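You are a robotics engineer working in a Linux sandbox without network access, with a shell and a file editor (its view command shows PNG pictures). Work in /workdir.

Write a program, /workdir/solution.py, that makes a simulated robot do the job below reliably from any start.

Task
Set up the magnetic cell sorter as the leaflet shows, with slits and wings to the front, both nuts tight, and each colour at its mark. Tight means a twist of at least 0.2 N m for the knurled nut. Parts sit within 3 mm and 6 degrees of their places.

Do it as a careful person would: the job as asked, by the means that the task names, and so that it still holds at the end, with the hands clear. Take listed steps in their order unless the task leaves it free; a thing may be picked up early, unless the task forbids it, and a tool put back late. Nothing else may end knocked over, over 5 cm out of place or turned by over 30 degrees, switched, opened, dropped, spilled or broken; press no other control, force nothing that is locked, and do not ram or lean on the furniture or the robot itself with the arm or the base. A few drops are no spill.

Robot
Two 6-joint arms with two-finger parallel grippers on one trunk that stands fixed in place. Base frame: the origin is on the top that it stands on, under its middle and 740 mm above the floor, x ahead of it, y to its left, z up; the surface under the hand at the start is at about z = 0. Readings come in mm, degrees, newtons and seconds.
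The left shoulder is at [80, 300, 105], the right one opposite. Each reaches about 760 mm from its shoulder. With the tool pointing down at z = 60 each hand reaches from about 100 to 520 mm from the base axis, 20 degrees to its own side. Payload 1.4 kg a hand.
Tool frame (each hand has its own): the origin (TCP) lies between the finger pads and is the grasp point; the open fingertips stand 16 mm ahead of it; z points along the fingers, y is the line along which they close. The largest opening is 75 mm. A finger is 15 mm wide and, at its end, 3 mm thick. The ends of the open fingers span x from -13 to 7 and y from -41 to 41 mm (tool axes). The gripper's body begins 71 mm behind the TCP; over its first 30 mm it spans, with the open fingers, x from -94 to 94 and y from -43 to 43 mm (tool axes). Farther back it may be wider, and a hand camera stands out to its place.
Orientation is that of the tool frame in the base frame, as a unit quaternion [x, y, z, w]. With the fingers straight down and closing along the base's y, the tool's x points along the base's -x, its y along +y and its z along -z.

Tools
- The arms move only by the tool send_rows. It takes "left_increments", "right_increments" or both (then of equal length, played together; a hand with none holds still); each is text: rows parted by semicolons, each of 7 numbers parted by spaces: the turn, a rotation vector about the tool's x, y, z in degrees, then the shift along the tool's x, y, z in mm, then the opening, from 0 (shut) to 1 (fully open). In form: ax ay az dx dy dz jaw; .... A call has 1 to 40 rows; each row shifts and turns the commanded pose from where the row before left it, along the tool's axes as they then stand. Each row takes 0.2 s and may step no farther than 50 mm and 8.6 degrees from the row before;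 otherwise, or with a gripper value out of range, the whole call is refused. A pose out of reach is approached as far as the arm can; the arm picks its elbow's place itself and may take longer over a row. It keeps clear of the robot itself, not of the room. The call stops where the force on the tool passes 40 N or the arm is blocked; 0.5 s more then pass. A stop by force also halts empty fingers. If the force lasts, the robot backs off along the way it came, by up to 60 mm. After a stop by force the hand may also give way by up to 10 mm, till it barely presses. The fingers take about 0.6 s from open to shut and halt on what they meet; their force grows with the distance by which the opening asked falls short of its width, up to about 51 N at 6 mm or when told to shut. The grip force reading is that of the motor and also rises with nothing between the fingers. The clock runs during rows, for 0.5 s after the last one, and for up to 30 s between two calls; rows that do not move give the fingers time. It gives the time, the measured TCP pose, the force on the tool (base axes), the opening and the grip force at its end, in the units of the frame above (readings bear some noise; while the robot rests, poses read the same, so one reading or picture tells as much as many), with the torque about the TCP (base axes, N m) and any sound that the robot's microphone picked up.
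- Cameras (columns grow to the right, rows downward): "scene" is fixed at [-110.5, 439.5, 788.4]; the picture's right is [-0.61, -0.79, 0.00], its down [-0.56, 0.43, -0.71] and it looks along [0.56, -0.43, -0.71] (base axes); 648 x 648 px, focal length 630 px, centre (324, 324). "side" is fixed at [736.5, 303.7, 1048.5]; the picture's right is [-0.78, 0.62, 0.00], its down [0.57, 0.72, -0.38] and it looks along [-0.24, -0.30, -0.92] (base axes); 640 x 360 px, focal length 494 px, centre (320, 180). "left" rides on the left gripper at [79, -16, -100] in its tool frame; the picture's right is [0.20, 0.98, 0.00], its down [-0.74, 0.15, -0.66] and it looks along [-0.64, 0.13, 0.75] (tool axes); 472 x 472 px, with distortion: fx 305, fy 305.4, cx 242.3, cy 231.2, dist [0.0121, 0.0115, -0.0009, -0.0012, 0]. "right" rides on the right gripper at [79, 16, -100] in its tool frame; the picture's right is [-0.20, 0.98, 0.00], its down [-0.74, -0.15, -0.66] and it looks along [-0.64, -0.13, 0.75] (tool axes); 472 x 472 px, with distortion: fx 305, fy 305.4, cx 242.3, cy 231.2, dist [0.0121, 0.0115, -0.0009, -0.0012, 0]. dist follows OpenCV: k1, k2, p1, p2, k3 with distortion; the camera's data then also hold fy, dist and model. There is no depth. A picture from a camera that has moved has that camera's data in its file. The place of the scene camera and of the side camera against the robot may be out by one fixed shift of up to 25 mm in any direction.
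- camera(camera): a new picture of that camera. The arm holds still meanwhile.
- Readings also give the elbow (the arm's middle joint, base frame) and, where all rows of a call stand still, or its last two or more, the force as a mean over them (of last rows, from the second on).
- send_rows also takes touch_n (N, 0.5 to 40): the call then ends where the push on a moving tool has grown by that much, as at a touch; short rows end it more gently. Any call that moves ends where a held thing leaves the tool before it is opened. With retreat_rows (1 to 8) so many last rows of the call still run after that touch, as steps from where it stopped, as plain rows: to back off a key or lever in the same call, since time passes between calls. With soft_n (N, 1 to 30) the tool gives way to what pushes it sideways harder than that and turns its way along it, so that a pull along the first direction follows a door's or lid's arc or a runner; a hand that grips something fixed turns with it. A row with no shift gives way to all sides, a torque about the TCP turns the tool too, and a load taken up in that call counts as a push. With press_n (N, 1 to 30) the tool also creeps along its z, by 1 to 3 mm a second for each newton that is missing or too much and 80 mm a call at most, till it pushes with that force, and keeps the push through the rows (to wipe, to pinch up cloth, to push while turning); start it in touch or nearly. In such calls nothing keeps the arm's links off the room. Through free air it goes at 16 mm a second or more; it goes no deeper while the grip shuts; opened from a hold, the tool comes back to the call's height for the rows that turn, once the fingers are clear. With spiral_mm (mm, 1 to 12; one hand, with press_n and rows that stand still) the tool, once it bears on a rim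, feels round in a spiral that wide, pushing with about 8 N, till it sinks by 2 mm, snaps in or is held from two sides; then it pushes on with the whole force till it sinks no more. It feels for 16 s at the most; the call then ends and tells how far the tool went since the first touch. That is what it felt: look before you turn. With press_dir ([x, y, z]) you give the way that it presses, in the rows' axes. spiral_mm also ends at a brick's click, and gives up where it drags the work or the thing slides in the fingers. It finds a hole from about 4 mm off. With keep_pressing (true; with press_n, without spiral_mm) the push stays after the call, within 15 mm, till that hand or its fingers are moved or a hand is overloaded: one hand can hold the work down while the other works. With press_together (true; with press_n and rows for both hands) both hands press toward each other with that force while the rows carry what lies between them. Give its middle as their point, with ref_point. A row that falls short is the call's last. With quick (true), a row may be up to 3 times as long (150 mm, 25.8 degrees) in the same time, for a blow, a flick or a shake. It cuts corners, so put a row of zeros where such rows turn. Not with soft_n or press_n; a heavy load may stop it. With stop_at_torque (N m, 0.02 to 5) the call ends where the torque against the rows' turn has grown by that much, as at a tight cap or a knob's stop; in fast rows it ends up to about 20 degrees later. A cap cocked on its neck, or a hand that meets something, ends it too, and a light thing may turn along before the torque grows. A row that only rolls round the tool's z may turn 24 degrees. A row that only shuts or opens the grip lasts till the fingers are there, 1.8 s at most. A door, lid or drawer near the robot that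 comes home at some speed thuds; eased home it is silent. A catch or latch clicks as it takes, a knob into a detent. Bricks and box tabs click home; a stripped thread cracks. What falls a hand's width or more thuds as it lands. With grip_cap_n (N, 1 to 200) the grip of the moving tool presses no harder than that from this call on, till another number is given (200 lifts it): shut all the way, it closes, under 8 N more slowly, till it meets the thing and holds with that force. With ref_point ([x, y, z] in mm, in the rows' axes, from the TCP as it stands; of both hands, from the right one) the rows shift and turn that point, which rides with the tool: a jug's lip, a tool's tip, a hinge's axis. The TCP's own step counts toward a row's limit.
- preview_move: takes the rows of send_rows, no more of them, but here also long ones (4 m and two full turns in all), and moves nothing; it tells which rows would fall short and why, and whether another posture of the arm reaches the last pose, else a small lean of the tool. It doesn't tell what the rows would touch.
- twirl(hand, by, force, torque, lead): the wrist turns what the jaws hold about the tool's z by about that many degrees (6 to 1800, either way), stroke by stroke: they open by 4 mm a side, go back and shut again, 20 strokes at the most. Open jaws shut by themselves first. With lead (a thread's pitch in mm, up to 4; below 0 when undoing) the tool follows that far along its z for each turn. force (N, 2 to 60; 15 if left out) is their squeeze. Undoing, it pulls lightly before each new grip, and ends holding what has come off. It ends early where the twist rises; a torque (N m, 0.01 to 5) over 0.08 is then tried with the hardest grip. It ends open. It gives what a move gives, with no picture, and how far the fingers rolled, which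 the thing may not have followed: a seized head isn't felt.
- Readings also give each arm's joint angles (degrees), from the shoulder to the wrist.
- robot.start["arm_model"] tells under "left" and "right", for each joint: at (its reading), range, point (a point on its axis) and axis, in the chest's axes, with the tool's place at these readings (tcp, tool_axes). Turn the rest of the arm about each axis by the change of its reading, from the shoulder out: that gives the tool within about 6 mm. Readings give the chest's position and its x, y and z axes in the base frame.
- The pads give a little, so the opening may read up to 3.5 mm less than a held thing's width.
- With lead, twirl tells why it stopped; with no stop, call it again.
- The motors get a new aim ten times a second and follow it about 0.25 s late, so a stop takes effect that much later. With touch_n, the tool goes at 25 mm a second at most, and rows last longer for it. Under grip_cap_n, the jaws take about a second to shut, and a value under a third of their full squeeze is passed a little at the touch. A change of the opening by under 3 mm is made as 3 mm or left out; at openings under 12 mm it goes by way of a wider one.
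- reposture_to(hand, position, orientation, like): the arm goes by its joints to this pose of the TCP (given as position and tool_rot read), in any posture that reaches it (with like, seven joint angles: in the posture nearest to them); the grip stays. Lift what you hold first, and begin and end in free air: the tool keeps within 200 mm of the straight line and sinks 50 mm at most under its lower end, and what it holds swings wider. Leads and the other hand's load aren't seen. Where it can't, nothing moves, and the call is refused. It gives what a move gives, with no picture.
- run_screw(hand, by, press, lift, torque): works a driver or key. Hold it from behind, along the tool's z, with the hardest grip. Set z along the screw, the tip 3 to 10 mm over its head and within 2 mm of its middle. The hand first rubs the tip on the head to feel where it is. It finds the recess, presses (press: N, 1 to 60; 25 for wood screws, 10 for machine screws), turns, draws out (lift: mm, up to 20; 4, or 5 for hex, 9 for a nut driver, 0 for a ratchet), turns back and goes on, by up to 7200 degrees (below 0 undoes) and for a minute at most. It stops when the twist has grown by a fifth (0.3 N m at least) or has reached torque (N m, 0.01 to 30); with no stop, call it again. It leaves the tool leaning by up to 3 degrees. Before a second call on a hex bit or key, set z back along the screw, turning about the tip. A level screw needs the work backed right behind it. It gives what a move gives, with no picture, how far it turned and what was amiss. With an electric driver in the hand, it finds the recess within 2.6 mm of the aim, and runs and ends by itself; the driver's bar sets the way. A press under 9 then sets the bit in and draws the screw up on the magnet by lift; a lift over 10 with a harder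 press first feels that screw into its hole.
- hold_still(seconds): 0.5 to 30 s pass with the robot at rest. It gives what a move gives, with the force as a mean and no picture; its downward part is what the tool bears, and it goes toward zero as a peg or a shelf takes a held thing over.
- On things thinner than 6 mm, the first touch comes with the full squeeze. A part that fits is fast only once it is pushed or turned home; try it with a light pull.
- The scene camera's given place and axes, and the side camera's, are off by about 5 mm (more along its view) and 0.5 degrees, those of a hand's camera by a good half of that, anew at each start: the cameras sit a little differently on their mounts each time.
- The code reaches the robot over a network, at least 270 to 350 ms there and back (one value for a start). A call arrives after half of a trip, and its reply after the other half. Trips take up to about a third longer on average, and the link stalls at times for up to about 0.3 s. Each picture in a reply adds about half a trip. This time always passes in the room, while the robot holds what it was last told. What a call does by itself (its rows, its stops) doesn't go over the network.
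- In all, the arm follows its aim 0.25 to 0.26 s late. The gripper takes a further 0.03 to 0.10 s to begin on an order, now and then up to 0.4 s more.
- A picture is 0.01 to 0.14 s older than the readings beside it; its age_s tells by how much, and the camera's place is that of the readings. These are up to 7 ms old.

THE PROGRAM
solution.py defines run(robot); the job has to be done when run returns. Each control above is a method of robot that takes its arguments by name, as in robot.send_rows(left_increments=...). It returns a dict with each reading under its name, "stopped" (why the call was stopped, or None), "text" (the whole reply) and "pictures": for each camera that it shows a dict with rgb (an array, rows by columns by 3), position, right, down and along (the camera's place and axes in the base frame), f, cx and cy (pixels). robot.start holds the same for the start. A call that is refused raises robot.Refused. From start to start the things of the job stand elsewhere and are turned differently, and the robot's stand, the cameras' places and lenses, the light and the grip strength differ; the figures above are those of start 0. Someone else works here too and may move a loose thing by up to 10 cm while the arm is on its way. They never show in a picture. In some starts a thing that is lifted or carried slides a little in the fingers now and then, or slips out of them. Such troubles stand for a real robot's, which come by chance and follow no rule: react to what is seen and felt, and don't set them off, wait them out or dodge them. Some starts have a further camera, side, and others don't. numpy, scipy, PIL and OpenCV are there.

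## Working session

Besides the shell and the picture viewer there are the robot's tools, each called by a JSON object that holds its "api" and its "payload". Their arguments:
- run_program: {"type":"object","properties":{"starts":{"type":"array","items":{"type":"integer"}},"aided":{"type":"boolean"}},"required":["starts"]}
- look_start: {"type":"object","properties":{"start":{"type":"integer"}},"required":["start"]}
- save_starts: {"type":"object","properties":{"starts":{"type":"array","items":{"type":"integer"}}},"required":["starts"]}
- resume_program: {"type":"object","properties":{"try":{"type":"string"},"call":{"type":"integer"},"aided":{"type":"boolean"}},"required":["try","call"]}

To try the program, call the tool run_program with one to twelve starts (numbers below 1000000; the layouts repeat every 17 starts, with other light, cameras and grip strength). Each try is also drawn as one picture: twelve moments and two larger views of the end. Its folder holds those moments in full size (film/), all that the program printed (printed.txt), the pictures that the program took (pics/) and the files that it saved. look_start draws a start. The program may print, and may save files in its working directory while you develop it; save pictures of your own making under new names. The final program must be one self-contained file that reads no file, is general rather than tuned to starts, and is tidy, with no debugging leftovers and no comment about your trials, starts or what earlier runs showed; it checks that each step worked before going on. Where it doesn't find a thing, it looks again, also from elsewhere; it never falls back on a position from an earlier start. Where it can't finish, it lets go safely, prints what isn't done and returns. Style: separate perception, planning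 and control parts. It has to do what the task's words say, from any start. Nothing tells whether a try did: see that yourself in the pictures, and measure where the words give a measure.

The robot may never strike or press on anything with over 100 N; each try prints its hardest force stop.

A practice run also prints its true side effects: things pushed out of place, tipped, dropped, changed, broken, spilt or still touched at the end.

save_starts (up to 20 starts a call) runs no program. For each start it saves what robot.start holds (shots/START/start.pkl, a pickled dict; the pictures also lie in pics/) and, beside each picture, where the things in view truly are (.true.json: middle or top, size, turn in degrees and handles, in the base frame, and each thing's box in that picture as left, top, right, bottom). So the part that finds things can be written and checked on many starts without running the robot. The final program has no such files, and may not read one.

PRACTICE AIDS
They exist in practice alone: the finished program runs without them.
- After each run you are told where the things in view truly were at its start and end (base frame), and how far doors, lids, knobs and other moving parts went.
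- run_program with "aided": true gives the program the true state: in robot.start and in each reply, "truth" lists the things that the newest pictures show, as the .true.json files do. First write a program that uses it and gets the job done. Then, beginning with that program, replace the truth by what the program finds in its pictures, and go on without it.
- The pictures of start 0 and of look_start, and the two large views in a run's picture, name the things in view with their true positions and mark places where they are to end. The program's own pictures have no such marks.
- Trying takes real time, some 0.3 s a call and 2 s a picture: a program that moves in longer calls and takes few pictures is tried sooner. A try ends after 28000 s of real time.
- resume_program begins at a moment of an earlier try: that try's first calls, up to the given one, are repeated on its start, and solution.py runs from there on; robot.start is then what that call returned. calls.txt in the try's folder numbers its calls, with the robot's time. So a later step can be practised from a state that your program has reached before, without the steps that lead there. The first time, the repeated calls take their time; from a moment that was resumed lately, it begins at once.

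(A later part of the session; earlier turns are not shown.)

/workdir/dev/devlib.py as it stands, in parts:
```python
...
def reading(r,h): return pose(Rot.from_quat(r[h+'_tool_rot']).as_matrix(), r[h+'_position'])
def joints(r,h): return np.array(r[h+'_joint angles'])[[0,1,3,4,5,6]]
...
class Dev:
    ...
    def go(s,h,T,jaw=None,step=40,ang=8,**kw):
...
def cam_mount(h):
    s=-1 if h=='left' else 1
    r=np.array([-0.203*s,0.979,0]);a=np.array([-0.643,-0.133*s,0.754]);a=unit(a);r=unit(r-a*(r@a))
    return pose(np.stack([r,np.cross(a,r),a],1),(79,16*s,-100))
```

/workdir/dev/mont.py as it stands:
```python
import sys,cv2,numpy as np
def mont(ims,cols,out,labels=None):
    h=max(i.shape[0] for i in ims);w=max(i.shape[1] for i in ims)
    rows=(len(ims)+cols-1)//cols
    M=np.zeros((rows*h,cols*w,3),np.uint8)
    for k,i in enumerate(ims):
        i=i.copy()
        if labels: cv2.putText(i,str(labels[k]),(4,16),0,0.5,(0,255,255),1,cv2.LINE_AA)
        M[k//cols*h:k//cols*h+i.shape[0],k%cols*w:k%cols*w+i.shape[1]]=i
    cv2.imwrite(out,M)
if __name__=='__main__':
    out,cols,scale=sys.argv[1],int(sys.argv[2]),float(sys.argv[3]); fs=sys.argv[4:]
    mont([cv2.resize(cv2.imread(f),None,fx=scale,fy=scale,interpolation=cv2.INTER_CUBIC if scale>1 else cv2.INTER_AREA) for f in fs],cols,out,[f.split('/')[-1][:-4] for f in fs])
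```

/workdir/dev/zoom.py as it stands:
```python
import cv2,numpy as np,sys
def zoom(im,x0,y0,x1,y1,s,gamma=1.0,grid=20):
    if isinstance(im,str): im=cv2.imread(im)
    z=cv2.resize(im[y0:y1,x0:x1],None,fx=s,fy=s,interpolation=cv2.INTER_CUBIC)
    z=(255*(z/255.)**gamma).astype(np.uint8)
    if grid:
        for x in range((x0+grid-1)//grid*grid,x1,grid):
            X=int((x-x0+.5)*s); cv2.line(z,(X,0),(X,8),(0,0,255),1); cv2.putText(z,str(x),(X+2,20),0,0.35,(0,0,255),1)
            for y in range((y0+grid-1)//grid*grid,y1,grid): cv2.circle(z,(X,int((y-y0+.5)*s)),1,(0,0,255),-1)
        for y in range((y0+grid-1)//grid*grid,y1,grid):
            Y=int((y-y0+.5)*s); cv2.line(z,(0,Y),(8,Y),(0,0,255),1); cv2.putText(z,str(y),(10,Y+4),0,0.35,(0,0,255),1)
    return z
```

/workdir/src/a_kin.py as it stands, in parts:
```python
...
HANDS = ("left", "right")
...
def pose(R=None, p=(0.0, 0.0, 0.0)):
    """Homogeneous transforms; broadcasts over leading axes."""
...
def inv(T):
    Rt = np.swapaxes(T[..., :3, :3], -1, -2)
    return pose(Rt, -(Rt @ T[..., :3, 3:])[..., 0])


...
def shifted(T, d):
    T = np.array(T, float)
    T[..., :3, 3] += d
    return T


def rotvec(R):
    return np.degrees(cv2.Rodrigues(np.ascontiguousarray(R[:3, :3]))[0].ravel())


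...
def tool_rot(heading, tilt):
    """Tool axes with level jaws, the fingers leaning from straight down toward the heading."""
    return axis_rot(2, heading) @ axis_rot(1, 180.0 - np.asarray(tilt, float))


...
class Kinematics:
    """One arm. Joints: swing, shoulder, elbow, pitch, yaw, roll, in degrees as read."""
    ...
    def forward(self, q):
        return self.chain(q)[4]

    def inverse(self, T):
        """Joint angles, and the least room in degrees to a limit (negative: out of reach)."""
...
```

```bash
cd /workdir; cat > dev/e4.py <<'E'
def run(robot):
    d=Dev(robot); d.verbose=False; h='left'; k=d.kin[h]
    def extra(r): return [l for l in r['text'].split('\n') if not l.startswith(('left_','right_','chest','time','left joints','right joints'))]
    T0=pose(tool_rot(-10,30),(430,330,170)); d.go(h,T0); q0=k.inverse(T0)[0]
    def meas(): return k.inverse(reading(d.r,h))[0]-q0
    def jrows(L): return d.go(h,[k.forward(q0+x) for x in L])
    print('stairs')
    for u in list(np.arange(0.25,2.1,.25))+list(np.arange(1.75,-2.1,-.25))+list(np.arange(-1.75,1.1,.25)):
        jrows([u*np.ones(6)]); print('%.2f'%u,u-meas(),joints(d.r,h)-q0)
    print('dither')
    db=np.array([.25,.65,.55,.6,.5,.42]);rng=np.random.default_rng(0)
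    for rep in (1,2):
      for i in range(4):
        x=rng.uniform(-3,3,6); jrows([x+db*a for a in (1.8,-1.7,1.55,-1.4,1.25,-1.1,1,-.8,.5) for _ in range(rep)]+[x]); print(rep,x-meas())
    print('ramps')
    x=np.zeros(6);jrows([x])
    for n in (1,4,10):
      for s in (1,1,-1,-1):
        y=x+s*2; jrows([x+(y-x)*i/n for i in range(1,n+1)]); x=y; print(n,s,x-meas())
    print('reposture')
    for T in [T0,shifted(T0,(2,0,0)),shifted(T0,(0,0,-30))]:
        t=d.r['time_s'];r=robot.reposture_to(hand=h,position=list(map(float,T[:3,3])),orientation=list(map(float,Rot.from_matrix(T[:3,:3]).as_quat())));d.r=r;d.cmd[h]=T
        print(r['time_s']-t,reading(r,h)[:3,3]-T[:3,3],k.inverse(T)[0]-k.inverse(reading(r,h))[0],extra(r))
        d.go(h,T);print('  ',reading(d.r,h)[:3,3]-T[:3,3])
    d.verbose=True
    T1=pose(tool_rot(-10,20),(330,380,50));d.go(h,T1,0)
    r=d.go(h,shifted(T1,(0,0,-70)),step=3,touch_n=4);print(extra(r))
    d.go(h,d.cmd[h]);d.go(h,shifted(d.cmd[h],(0,0,40)))
    r=robot.preview_move(left_increments='0 0 0 0 0 0 0');print(r['text'])
    r=robot.preview_move(left_increments='0 0 0 0 0 -600 0');print(r['text'])
    T1=d.cmd[h]=reading(d.r,h)
    r=d.go(h,shifted(T1,(0,0,-35)),step=5)
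    for i in range(6): d.go(h,shifted(d.cmd[h],(0,0,-4)))
    d.go(h,shifted(d.cmd[h],(0,0,50)))
    r=d.go(h,shifted(d.cmd[h],(0,0,-25)))
    r=d.go(h,[d.cmd[h]]*10,press_n=6,press_dir=list(map(float,-d.cmd[h][2,:3])));print(extra(r))
    d.go(h,d.cmd[h]);d.go(h,shifted(d.cmd[h],(0,0,40)))
E
cat src/a_kin.py dev/devlib.py dev/e4.py > solution.py
```

```text
(no output)
```

{"api": "run_program", "payload": {"starts": [14]}}

```text
start 14: the program ran to its end; ended at 122 s after 82 calls; force stops 0; side effects: none; picture: runs/006_start14/film.png
truly, at the start (base frame, mm): sorter stand middle [457.0, -168.0, 77.0], turned -94.0 degrees; collecting rack middle [783.0, 50.0, 18.0], turned 159.0 degrees; magnet bar middle [543.0, 153.0, 15.0], turned -40.0 degrees; collecting tube middle [197.0, 186.0, 42.0], turned 143.0 degrees; separation column middle [349.0, -11.0, 52.0], turned 172.0 degrees; cell strainer middle [344.0, -90.0, 14.0], turned -27.0 degrees; collecting tube middle [267.0, 133.0, 42.0], turned 143.0 degrees; separation column middle [306.0, -5.0, 52.0], turned 172.0 degrees; cell strainer middle [156.0, 43.0, 14.0], turned 37.0 degrees; collecting tube middle [162.0, 213.0, 42.0], turned 143.0 degrees; separation column middle [262.0, 1.0, 52.0], turned 172.0 degrees; collecting tube middle [232.0, 159.0, 42.0], turned 143.0 degrees; separation column middle [218.0, 7.0, 52.0], turned 172.0 degrees; cell strainer middle [384.0, 73.0, 14.0], turned -144.0 degrees; knurled nut middle [702.0, -95.0, 8.0], turned 161.0 degrees; knurled nut middle [571.0, -133.0, 8.0], turned -65.0 degrees
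truly, at the end (base frame, mm): sorter stand middle [457.0, -168.0, 77.0], turned -94.0 degrees; collecting rack middle [783.0, 50.0, 18.0], turned 159.0 degrees; magnet bar middle [543.0, 153.0, 15.0], turned -40.0 degrees; collecting tube middle [197.0, 186.0, 42.0], turned 143.0 degrees; separation column middle [349.0, -11.0, 52.0], turned 172.0 degrees; cell strainer middle [344.0, -90.0, 14.0], turned -27.0 degrees; collecting tube middle [267.0, 133.0, 42.0], turned 143.0 degrees; separation column middle [306.0, -5.0, 52.0], turned 172.0 degrees; cell strainer middle [156.0, 43.0, 14.0], turned 37.0 degrees; collecting tube middle [162.0, 213.0, 42.0], turned 143.0 degrees; separation column middle [262.0, 1.0, 52.0], turned 172.0 degrees; collecting tube middle [232.0, 159.0, 42.0], turned 143.0 degrees; separation column middle [218.0, 7.0, 52.0], turned 172.0 degrees; cell strainer middle [384.0, 73.0, 14.0], turned -144.0 degrees; knurled nut middle [702.0, -95.0, 8.0], turned 161.0 degrees; knurled nut middle [571.0, -133.0, 8.0], turned -65.0 degrees
.0 32.2 None
left t 103.5 at [331.4 380.7  14.8] err [ 1.4  0.7 34.8] [-0.52 -0.19 -0.12] F [0.9, -0.7, 0.5] [0.0, 0.04, 0.03] w 0.0 32.6 stopped in row 15 (left hand): the force on the tool changed by as much as was asked; the commanded pose now lies on the row's line, as far along as the tool got
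["stopped in row 15 (left hand): the force on the tool changed by as much as was asked; the commanded pose now lies on the row's line, as far along as the tool got"]
left t 104.5 at [331.3 380.6  14.9] err [ 1.3  0.6 34.9] [-0.17 -0.33 -0.07] F [1.0, -0.3, -0.2] [0.04, -0.03, 0.02] w 0.0 32.3 None
left t 105.6 at [326.4 381.6  48.7] err [-3.6  1.6 28.7] [ 0.11  0.57 -0.24] F [-1.9, -2.3, -2.8] [0.06, -0.09, 0.03] w 0.0 32.1 None
every row is in reach
left hand would fall short: row 1 (row 1: joint 4 at its end (1 is at the shoulder); short by 404.0 mm and 0.0 degrees; no clear posture reaches the last pose from here)
left t 108.4 at [330.7 381.7  25.3] err [ 4.3  0.1 11.6] [-0.48 -1.01  0.45] F [-0.3, 0.2, 1.3] [0.03, 0.02, -0.03] w 0.0 32.5 None
left t 109.5 at [330.9 382.3  21.5] err [ 4.5  0.7 11.8] [-0.49 -1.01  0.34] F [0.4, 1.3, 2.1] [-0.01, 0.11, 0.04] w 0.0 32.6 None
left t 110.5 at [331.4 381.8  16.7] err [ 5.   0.2 11. ] [-0.48 -1.01  0.45] F [-1.7, 1.7, 3.4] [-0.04, 0.09, -0.04] w 0.0 32.2 None
left t 111.5 at [331.5 382.2  14.7] err [ 5.1  0.6 13. ] [-0.49 -1.01  0.34] F [-1.2, 1.4, 4.9] [0.0, 0.04, -0.07] w 0.0 32.5 None
left t 112.5 at [331.5 382.3  14.5] err [ 5.1  0.7 16.8] [-0.49 -1.01  0.34] F [-1.9, 0.2, 9.2] [-0.04, 0.06, -0.06] w 0.0 31.8 None
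left t 113.5 at [331.5 382.2  14.4] err [ 5.1  0.6 20.7] [-0.63 -1.22  0.36] F [-0.9, 1.1, 12.5] [-0.07, 0.09, -0.05] w 0.0 32.2 None
left t 114.5 at [331.6 382.2  14.2] err [ 5.2  0.6 24.5] [-0.62 -1.11  0.36] F [-3.4, 1.2, 16.0] [-0.04, 0.04, -0.1] w 0.0 32.8 None
left t 115.8 at [327.4 380.6  41.7] err [ 1. -1.  2.] [0. 0. 0.] F [0.1, 0.9, -3.3] [0.03, -0.12, 0.0] w 0.0 32.6 None
left t 116.8 at [331.8 381.9  27.7] err [ 5.4  0.3 13. ] [-0.5  -1.12  0.34] F [0.2, 0.5, 3.2] [-0.04, 0.04, -0.04] w 0.0 32.3 None
left t 119.6 at [331.3 381.8  14.8] err [4.9 0.2 0.1] [-0.52 -0.99  0.22] F [-0.9, 1.4, 9.2] [-0.05, 0.08, -0.06] w 0.0 32.3 None
[]
left t 120.6 at [331.3 381.8  14.8] err [4.9 0.2 0.1] [-0.52 -0.99  0.22] F [-1.4, 0.5, 8.6] [-0.04, 0.16, 0.01] w 0.0 32.5 None
left t 121.6 at [326.6 380.3  39.1] err [  0.2  -1.3 -15.6] [ 0.25  0.34 -0.05] F [-0.2, 0.1, -2.9] [0.05, -0.05, 0.0] w 0.0 32.3 None
```

```bash
cd /workdir; cat runs/006*/printed.txt | cut -c1-260 | awk 'NR<36{print substr($0,1,48);next}{print}'
```

```text
stairs
0.25 [ 0.06 -0.53  0.56 -0.27 -0.15 -0.05] [ 0.2
0.50 [ 0.21 -0.24  0.3   0.08  0.1   0.11] [0.33
0.75 [ 0.39 -0.03  0.4   0.07  0.27  0.47] [0.33
1.00 [0.32 0.29 0.06 0.51 0.34 0.57] [0.73 0.74 
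1.25 [0.42 0.46 0.26 0.44 0.53 0.59] [0.83 0.84 
1.50 [0.51 0.54 0.5  0.42 0.69 0.49] [1.03 0.94 
1.75 [ 0.47  0.63 -0.05  0.51  0.46  0.36] [1.23
2.00 [0.38 0.62 0.24 0.66 0.6  0.19] [1.63 1.34 
1.75 [ 0.02  0.47 -0.14  0.46  0.26  0.1 ] [1.73
1.50 [ 0.1   0.17 -0.28  0.09  0.19 -0.11] [1.43
1.25 [-0.16 -0.09 -0.47 -0.18 -0.19 -0.46] [1.43
1.00 [-0.2  -0.28 -0.72 -0.39 -0.28 -0.29] [1.13
0.75 [-0.19 -0.58 -0.74 -0.4  -0.39  0.02] [0.93
0.50 [-0.32 -0.77 -0.9  -0.31 -0.64 -0.25] [0.83
0.25 [-0.23 -0.74 -0.55 -0.44 -0.54 -0.17] [0.53
0.00 [-0.16 -0.71 -0.61 -0.4  -0.37 -0.12] [0.23
-0.25 [-0.35 -0.6  -0.66 -0.35 -0.66 -0.34] [ 0.
-0.50 [-0.15 -0.67 -0.87 -0.25 -0.14 -0.37] [-0.
-0.75 [-0.33 -0.76 -0.73 -0.45 -0.37 -0.22] [-0.
-1.00 [-0.29 -0.9  -0.34 -0.57 -0.28 -0.21] [-0.
-1.25 [-0.29 -0.89 -0.65 -0.43 -0.43 -0.4 ] [-0.
-1.50 [-0.15 -0.97 -0.65 -0.49 -0.17 -0.19] [-1.
-1.75 [-0.13 -0.99 -0.45 -0.62 -0.07 -0.2 ] [-1.
-2.00 [-0.33 -0.83 -0.58 -0.38 -0.47 -0.55] [-1.
-1.75 [-0.07 -0.63 -0.26 -0.19 -0.14 -0.06] [-1.
-1.50 [ 0.13 -0.26 -0.17  0.23  0.1   0.13] [-1.
-1.25 [ 0.15 -0.11  0.2   0.26  0.21  0.33] [-1.
-1.00 [0.42 0.1  0.48 0.35 0.63 0.44] [-1.37 -1.
-0.75 [0.08 0.42 0.28 0.68 0.   0.25] [-0.87 -1.
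-0.50 [0.2  0.55 0.19 0.67 0.2  0.18] [-0.77 -0.
-0.25 [0.36 0.64 0.33 0.58 0.55 0.48] [-0.57 -0.
0.00 [0.35 0.41 0.04 0.31 0.53 0.38] [-0.37 -0.3
0.25 [0.25 0.43 0.26 0.19 0.31 0.2 ] [ 0.03 -0.2
0.50 [0.33 0.63 0.14 0.5  0.56 0.42] [ 0.13 -0.1
0.75 [0.11 0.69 0.18 0.42 0.2  0.28] [0.63 0.04 0.73 0.17 0.52 0.5 ]
1.00 [0.28 0.6  0.23 0.38 0.49 0.48] [0.73 0.44 0.73 0.67 0.52 0.5 ]
dither
1 [ 0.04 -0.2   0.12 -0.38  0.06  0.09]
1 [ 0.04  0.04 -0.46  0.03  0.11 -0.02]
1 [ 0.09 -0.24  0.13 -0.11  0.25 -0.01]
1 [-0.13  0.01 -0.35  0.14 -0.16  0.08]
2 [ 0.22  0.1  -0.8   0.43  0.17  0.19]
2 [ 0.05 -0.16 -0.2   0.06  0.11 -0.02]
2 [-0.01 -0.1  -0.5   0.09 -0.17  0.07]
2 [ 0.01  0.12 -0.42 -0.14  0.02  0.07]
ramps
1 1 [0.37 0.95 0.14 0.47 0.41 0.35]
1 1 [0.37 0.83 0.52 0.01 0.76 0.66]
1 -1 [-0.24 -0.58 -0.66 -0.65 -0.3  -0.34]
1 -1 [-0.2  -0.54 -0.53 -0.77 -0.44 -0.26]
4 1 [0.25 0.61 0.62 0.41 0.56 0.54]
4 1 [ 0.33  0.89 -0.    0.73  0.64  0.5 ]
4 -1 [-0.4  -0.94 -0.63 -0.48 -0.7  -0.3 ]
4 -1 [-0.28 -0.82 -0.72 -0.39 -0.52 -0.43]
10 1 [0.32 0.88 0.13 0.87 0.48 0.49]
10 1 [0.05 0.3  0.62 0.28 0.23 0.06]
10 -1 [-0.29 -0.78 -0.7  -0.24 -0.64 -0.33]
10 -1 [-0.3  -0.49 -0.97 -0.05 -0.82 -0.52]
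reposture
1.0 [-3.1 -0.4 -8.6] [-0.32 -0.51 -0.92 -0.08 -0.83 -0.53] []
   [-2.  -0.7 -6.3]
1.0 [-1.8 -0.4 -3.6] [-0.2  -0.19 -0.37 -0.17 -0.47 -0.31] []
   [-1.8 -0.3 -3.5]
1.1000000000000085 [ 0.6  0.  -2. ] [-0.19 -0.88  0.78 -0.74 -0.48 -0.28] []
   [ 0.6 -0.2 -2.2]
left t 99.6 at [330.7 380.1  48.6] err [ 0.7  0.1 -1.4] [ 0.12  0.92 -0.37] F [4.3, -0.4, 0.8] [-0.05, 0.11, 0.08] w 0.0 32.2 None
left t 103.5 at [331.4 380.7  14.8] err [ 1.4  0.7 34.8] [-0.52 -0.19 -0.12] F [0.9, -0.7, 0.5] [0.0, 0.04, 0.03] w 0.0 32.6 stopped in row 15 (left hand): the force on the tool changed by as much as was asked; the commanded pose now lies on the row's line, as
["stopped in row 15 (left hand): the force on the tool changed by as much as was asked; the commanded pose now lies on the row's line, as far along as the tool got"]
left t 104.5 at [331.3 380.6  14.9] err [ 1.3  0.6 34.9] [-0.17 -0.33 -0.07] F [1.0, -0.3, -0.2] [0.04, -0.03, 0.02] w 0.0 32.3 None
left t 105.6 at [326.4 381.6  48.7] err [-3.6  1.6 28.7] [ 0.11  0.57 -0.24] F [-1.9, -2.3, -2.8] [0.06, -0.09, 0.03] w 0.0 32.1 None
every row is in reach
left hand would fall short: row 1 (row 1: joint 4 at its end (1 is at the shoulder); short by 404.0 mm and 0.0 degrees; no clear posture reaches the last pose from here)
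left t 108.4 at [330.7 381.7  25.3] err [ 4.3  0.1 11.6] [-0.48 -1.01  0.45] F [-0.3, 0.2, 1.3] [0.03, 0.02, -0.03] w 0.0 32.5 None
left t 109.5 at [330.9 382.3  21.5] err [ 4.5  0.7 11.8] [-0.49 -1.01  0.34] F [0.4, 1.3, 2.1] [-0.01, 0.11, 0.04] w 0.0 32.6 None
left t 110.5 at [331.4 381.8  16.7] err [ 5.   0.2 11. ] [-0.48 -1.01  0.45] F [-1.7, 1.7, 3.4] [-0.04, 0.09, -0.04] w 0.0 32.2 None
left t 111.5 at [331.5 382.2  14.7] err [ 5.1  0.6 13. ] [-0.49 -1.01  0.34] F [-1.2, 1.4, 4.9] [0.0, 0.04, -0.07] w 0.0 32.5 None
left t 112.5 at [331.5 382.3  14.5] err [ 5.1  0.7 16.8] [-0.49 -1.01  0.34] F [-1.9, 0.2, 9.2] [-0.04, 0.06, -0.06] w 0.0 31.8 None
left t 113.5 at [331.5 382.2  14.4] err [ 5.1  0.6 20.7] [-0.63 -1.22  0.36] F [-0.9, 1.1, 12.5] [-0.07, 0.09, -0.05] w 0.0 32.2 None
left t 114.5 at [331.6 382.2  14.2] err [ 5.2  0.6 24.5] [-0.62 -1.11  0.36] F [-3.4, 1.2, 16.0] [-0.04, 0.04, -0.1] w 0.0 32.8 None
left t 115.8 at [327.4 380.6  41.7] err [ 1. -1.  2.] [0. 0. 0.] F [0.1, 0.9, -3.3] [0.03, -0.12, 0.0] w 0.0 32.6 None
left t 116.8 at [331.8 381.9  27.7] err [ 5.4  0.3 13. ] [-0.5  -1.12  0.34] F [0.2, 0.5, 3.2] [-0.04, 0.04, -0.04] w 0.0 32.3 None
left t 119.6 at [331.3 381.8  14.8] err [4.9 0.2 0.1] [-0.52 -0.99  0.22] F [-0.9, 1.4, 9.2] [-0.05, 0.08, -0.06] w 0.0 32.3 None
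[]
left t 120.6 at [331.3 381.8  14.8] err [4.9 0.2 0.1] [-0.52 -0.99  0.22] F [-1.4, 0.5, 8.6] [-0.04, 0.16, 0.01] w 0.0 32.5 None
left t 121.6 at [326.6 380.3  39.1] err [  0.2  -1.3 -15.6] [ 0.25  0.34 -0.05] F [-0.2, 0.1, -2.9] [0.05, -0.05, 0.0] w 0.0 32.3 None
```

```bash
cd /workdir
cat > dev/kp.py <<'E'
exec(open('/workdir/dev/cal_common.py').read())
for run in ['004_start3','004_start8']:
  L=pickle.load(open(f'runs/{run}/log.pkl','rb'))['moves']
  for h in HANDS:
    k=Kinematics(h);E=[];Tq=[]
    for hh,T,r in L[4:]:
        if hh!=h: continue
        M=reading(r,h);q=k.inverse(M)[0];E.append(k.inverse(T)[0]-q);M=k.forward(q)
        J=np.array([np.r_[(k.forward(q+np.eye(6)[j]*.01)-M)[:3,3]/1000,np.radians(M[:3,:3]@rotvec(inv(M)@k.forward(q+np.eye(6)[j]*.01)))]/np.radians(.01) for j in range(6)])
        Tq.append(J@np.r_[r[h+'_wrist_force'],r[h+'_torque']])
    E=np.radians(E);Tq=np.array(Tq)
    print(h,[ '%.1f (%.2f)'%(np.polyfit(E[:,j],Tq[:,j],1)[0],np.corrcoef(E[:,j],Tq[:,j])[0,1]) for j in range(6)])
k=Kinematics('left');M=cam_mount('left');rng=np.random.default_rng(0)
Q=rng.uniform([-10,-45,30,-30,10,-110],[50,30,130,83,170,110],(60000,6)).round(0);T=k.forward(Q);C=T@M
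HP=np.array([(0,0,16),(-94,43,-71),(-94,-43,-71),(10,43,-71),(10,-43,-71),(100,-16,-110),(-44,0,-166)])
P=np.einsum('nij,kj->nki',T[:,:3,:3],HP)+T[:,None,:3,3]
ok=(P[...,2].min(1)>300)&(P[...,1].min(1)>90)&(P[...,1].max(1)<400)&(P[...,0].min(1)>130)&(P[...,0].max(1)<520)
Q,C=Q[ok],C[ok];G=np.mgrid[20:860:30,-240:300:30,15:16].reshape(3,-1).T
X=np.einsum('nji,nkj->nki',C[:,:3,:3],G[None]-C[:,None,:3,3]);uv=242+305*X[...,:2]/X[...,2:]
see=(X[...,2]>0)&(abs(uv[...,0]-236)<222)&(uv[...,1]>10)&(uv[...,1]<340)&(abs(uv[...,0]-245)>(uv[...,1]-165)*.6)
d=np.linalg.norm(X,axis=-1);val=see*(C[:,None,2,3]/d)*np.minimum(1,430/d)**2
best=np.zeros(len(G))
for i in range(3):
    j=np.maximum(val,best).sum(1).argmax();best=np.maximum(best,val[j]);print(Q[j],C[j,:3,3],C[j,:3,2],(best>0).mean(),best.mean())
E
python3 dev/kp.py
```

```text
left ['-48.1 (-0.41)', '39.3 (0.66)', '-96.0 (-0.66)', '43.7 (0.45)', '2.0 (0.11)', '-5.9 (-0.22)']
right ['-36.9 (-0.41)', '24.2 (0.48)', '-79.0 (-0.67)', '51.6 (0.57)', '1.3 (0.08)', '-10.9 (-0.50)']
left ['-49.6 (-0.55)', '32.9 (0.73)', '-96.9 (-0.75)', '53.3 (0.52)', '10.5 (0.50)', '-5.2 (-0.23)']
right ['-38.2 (-0.33)', '51.9 (0.67)', '-118.9 (-0.75)', '59.5 (0.57)', '2.4 (0.14)', '-14.3 (-0.50)']
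[-1. -5. 77. 83. 51. 87.] [302.63 166.38 461.6 ] [ 0.33  0.04 -0.94] 0.5992063492063492 0.3249578730608515
[  9. -34. 101.  68.  36. 105.] [161.72 161.34 494.  ] [ 0.39 -0.33 -0.86] 0.8373015873015873 0.43101655714128045
[  5.  -4.  85.  53.  67. 108.] [384.27 142.1  440.87] [ 0.45  0.19 -0.87] 0.8809523809523809 0.5198999595920837
```

```bash
cd /workdir; ls; ls src dev; wc -l src/*.py dev/*.py
```

```text
dev
pics
runs
shots
solution.py
src
start0
v
dev:
cal1.py
cal2.py
cal_common.py
col.py
devlib.py
e1.py
e2.py
e3.py
e4.py
err1.py
err2.py
errdata.pkl
fitkin.py
fr1.py
kp.py
m1.py
m2.py
mont.py
t_kin.py
zoom.py

src:
a_kin.py
b_shape.py
d_picture.py
  132 src/a_kin.py
  131 src/b_shape.py
  118 src/d_picture.py
   40 dev/cal1.py
   75 dev/cal2.py
   57 dev/cal_common.py
   22 dev/col.py
   38 dev/devlib.py
   34 dev/e1.py
   38 dev/e2.py
   25 dev/e3.py
   37 dev/e4.py
   22 dev/err1.py
   36 dev/err2.py
   18 dev/fitkin.py
    9 dev/fr1.py
   24 dev/kp.py
   24 dev/m1.py
   24 dev/m2.py
   13 dev/mont.py
   18 dev/t_kin.py
   12 dev/zoom.py
  947 total
```

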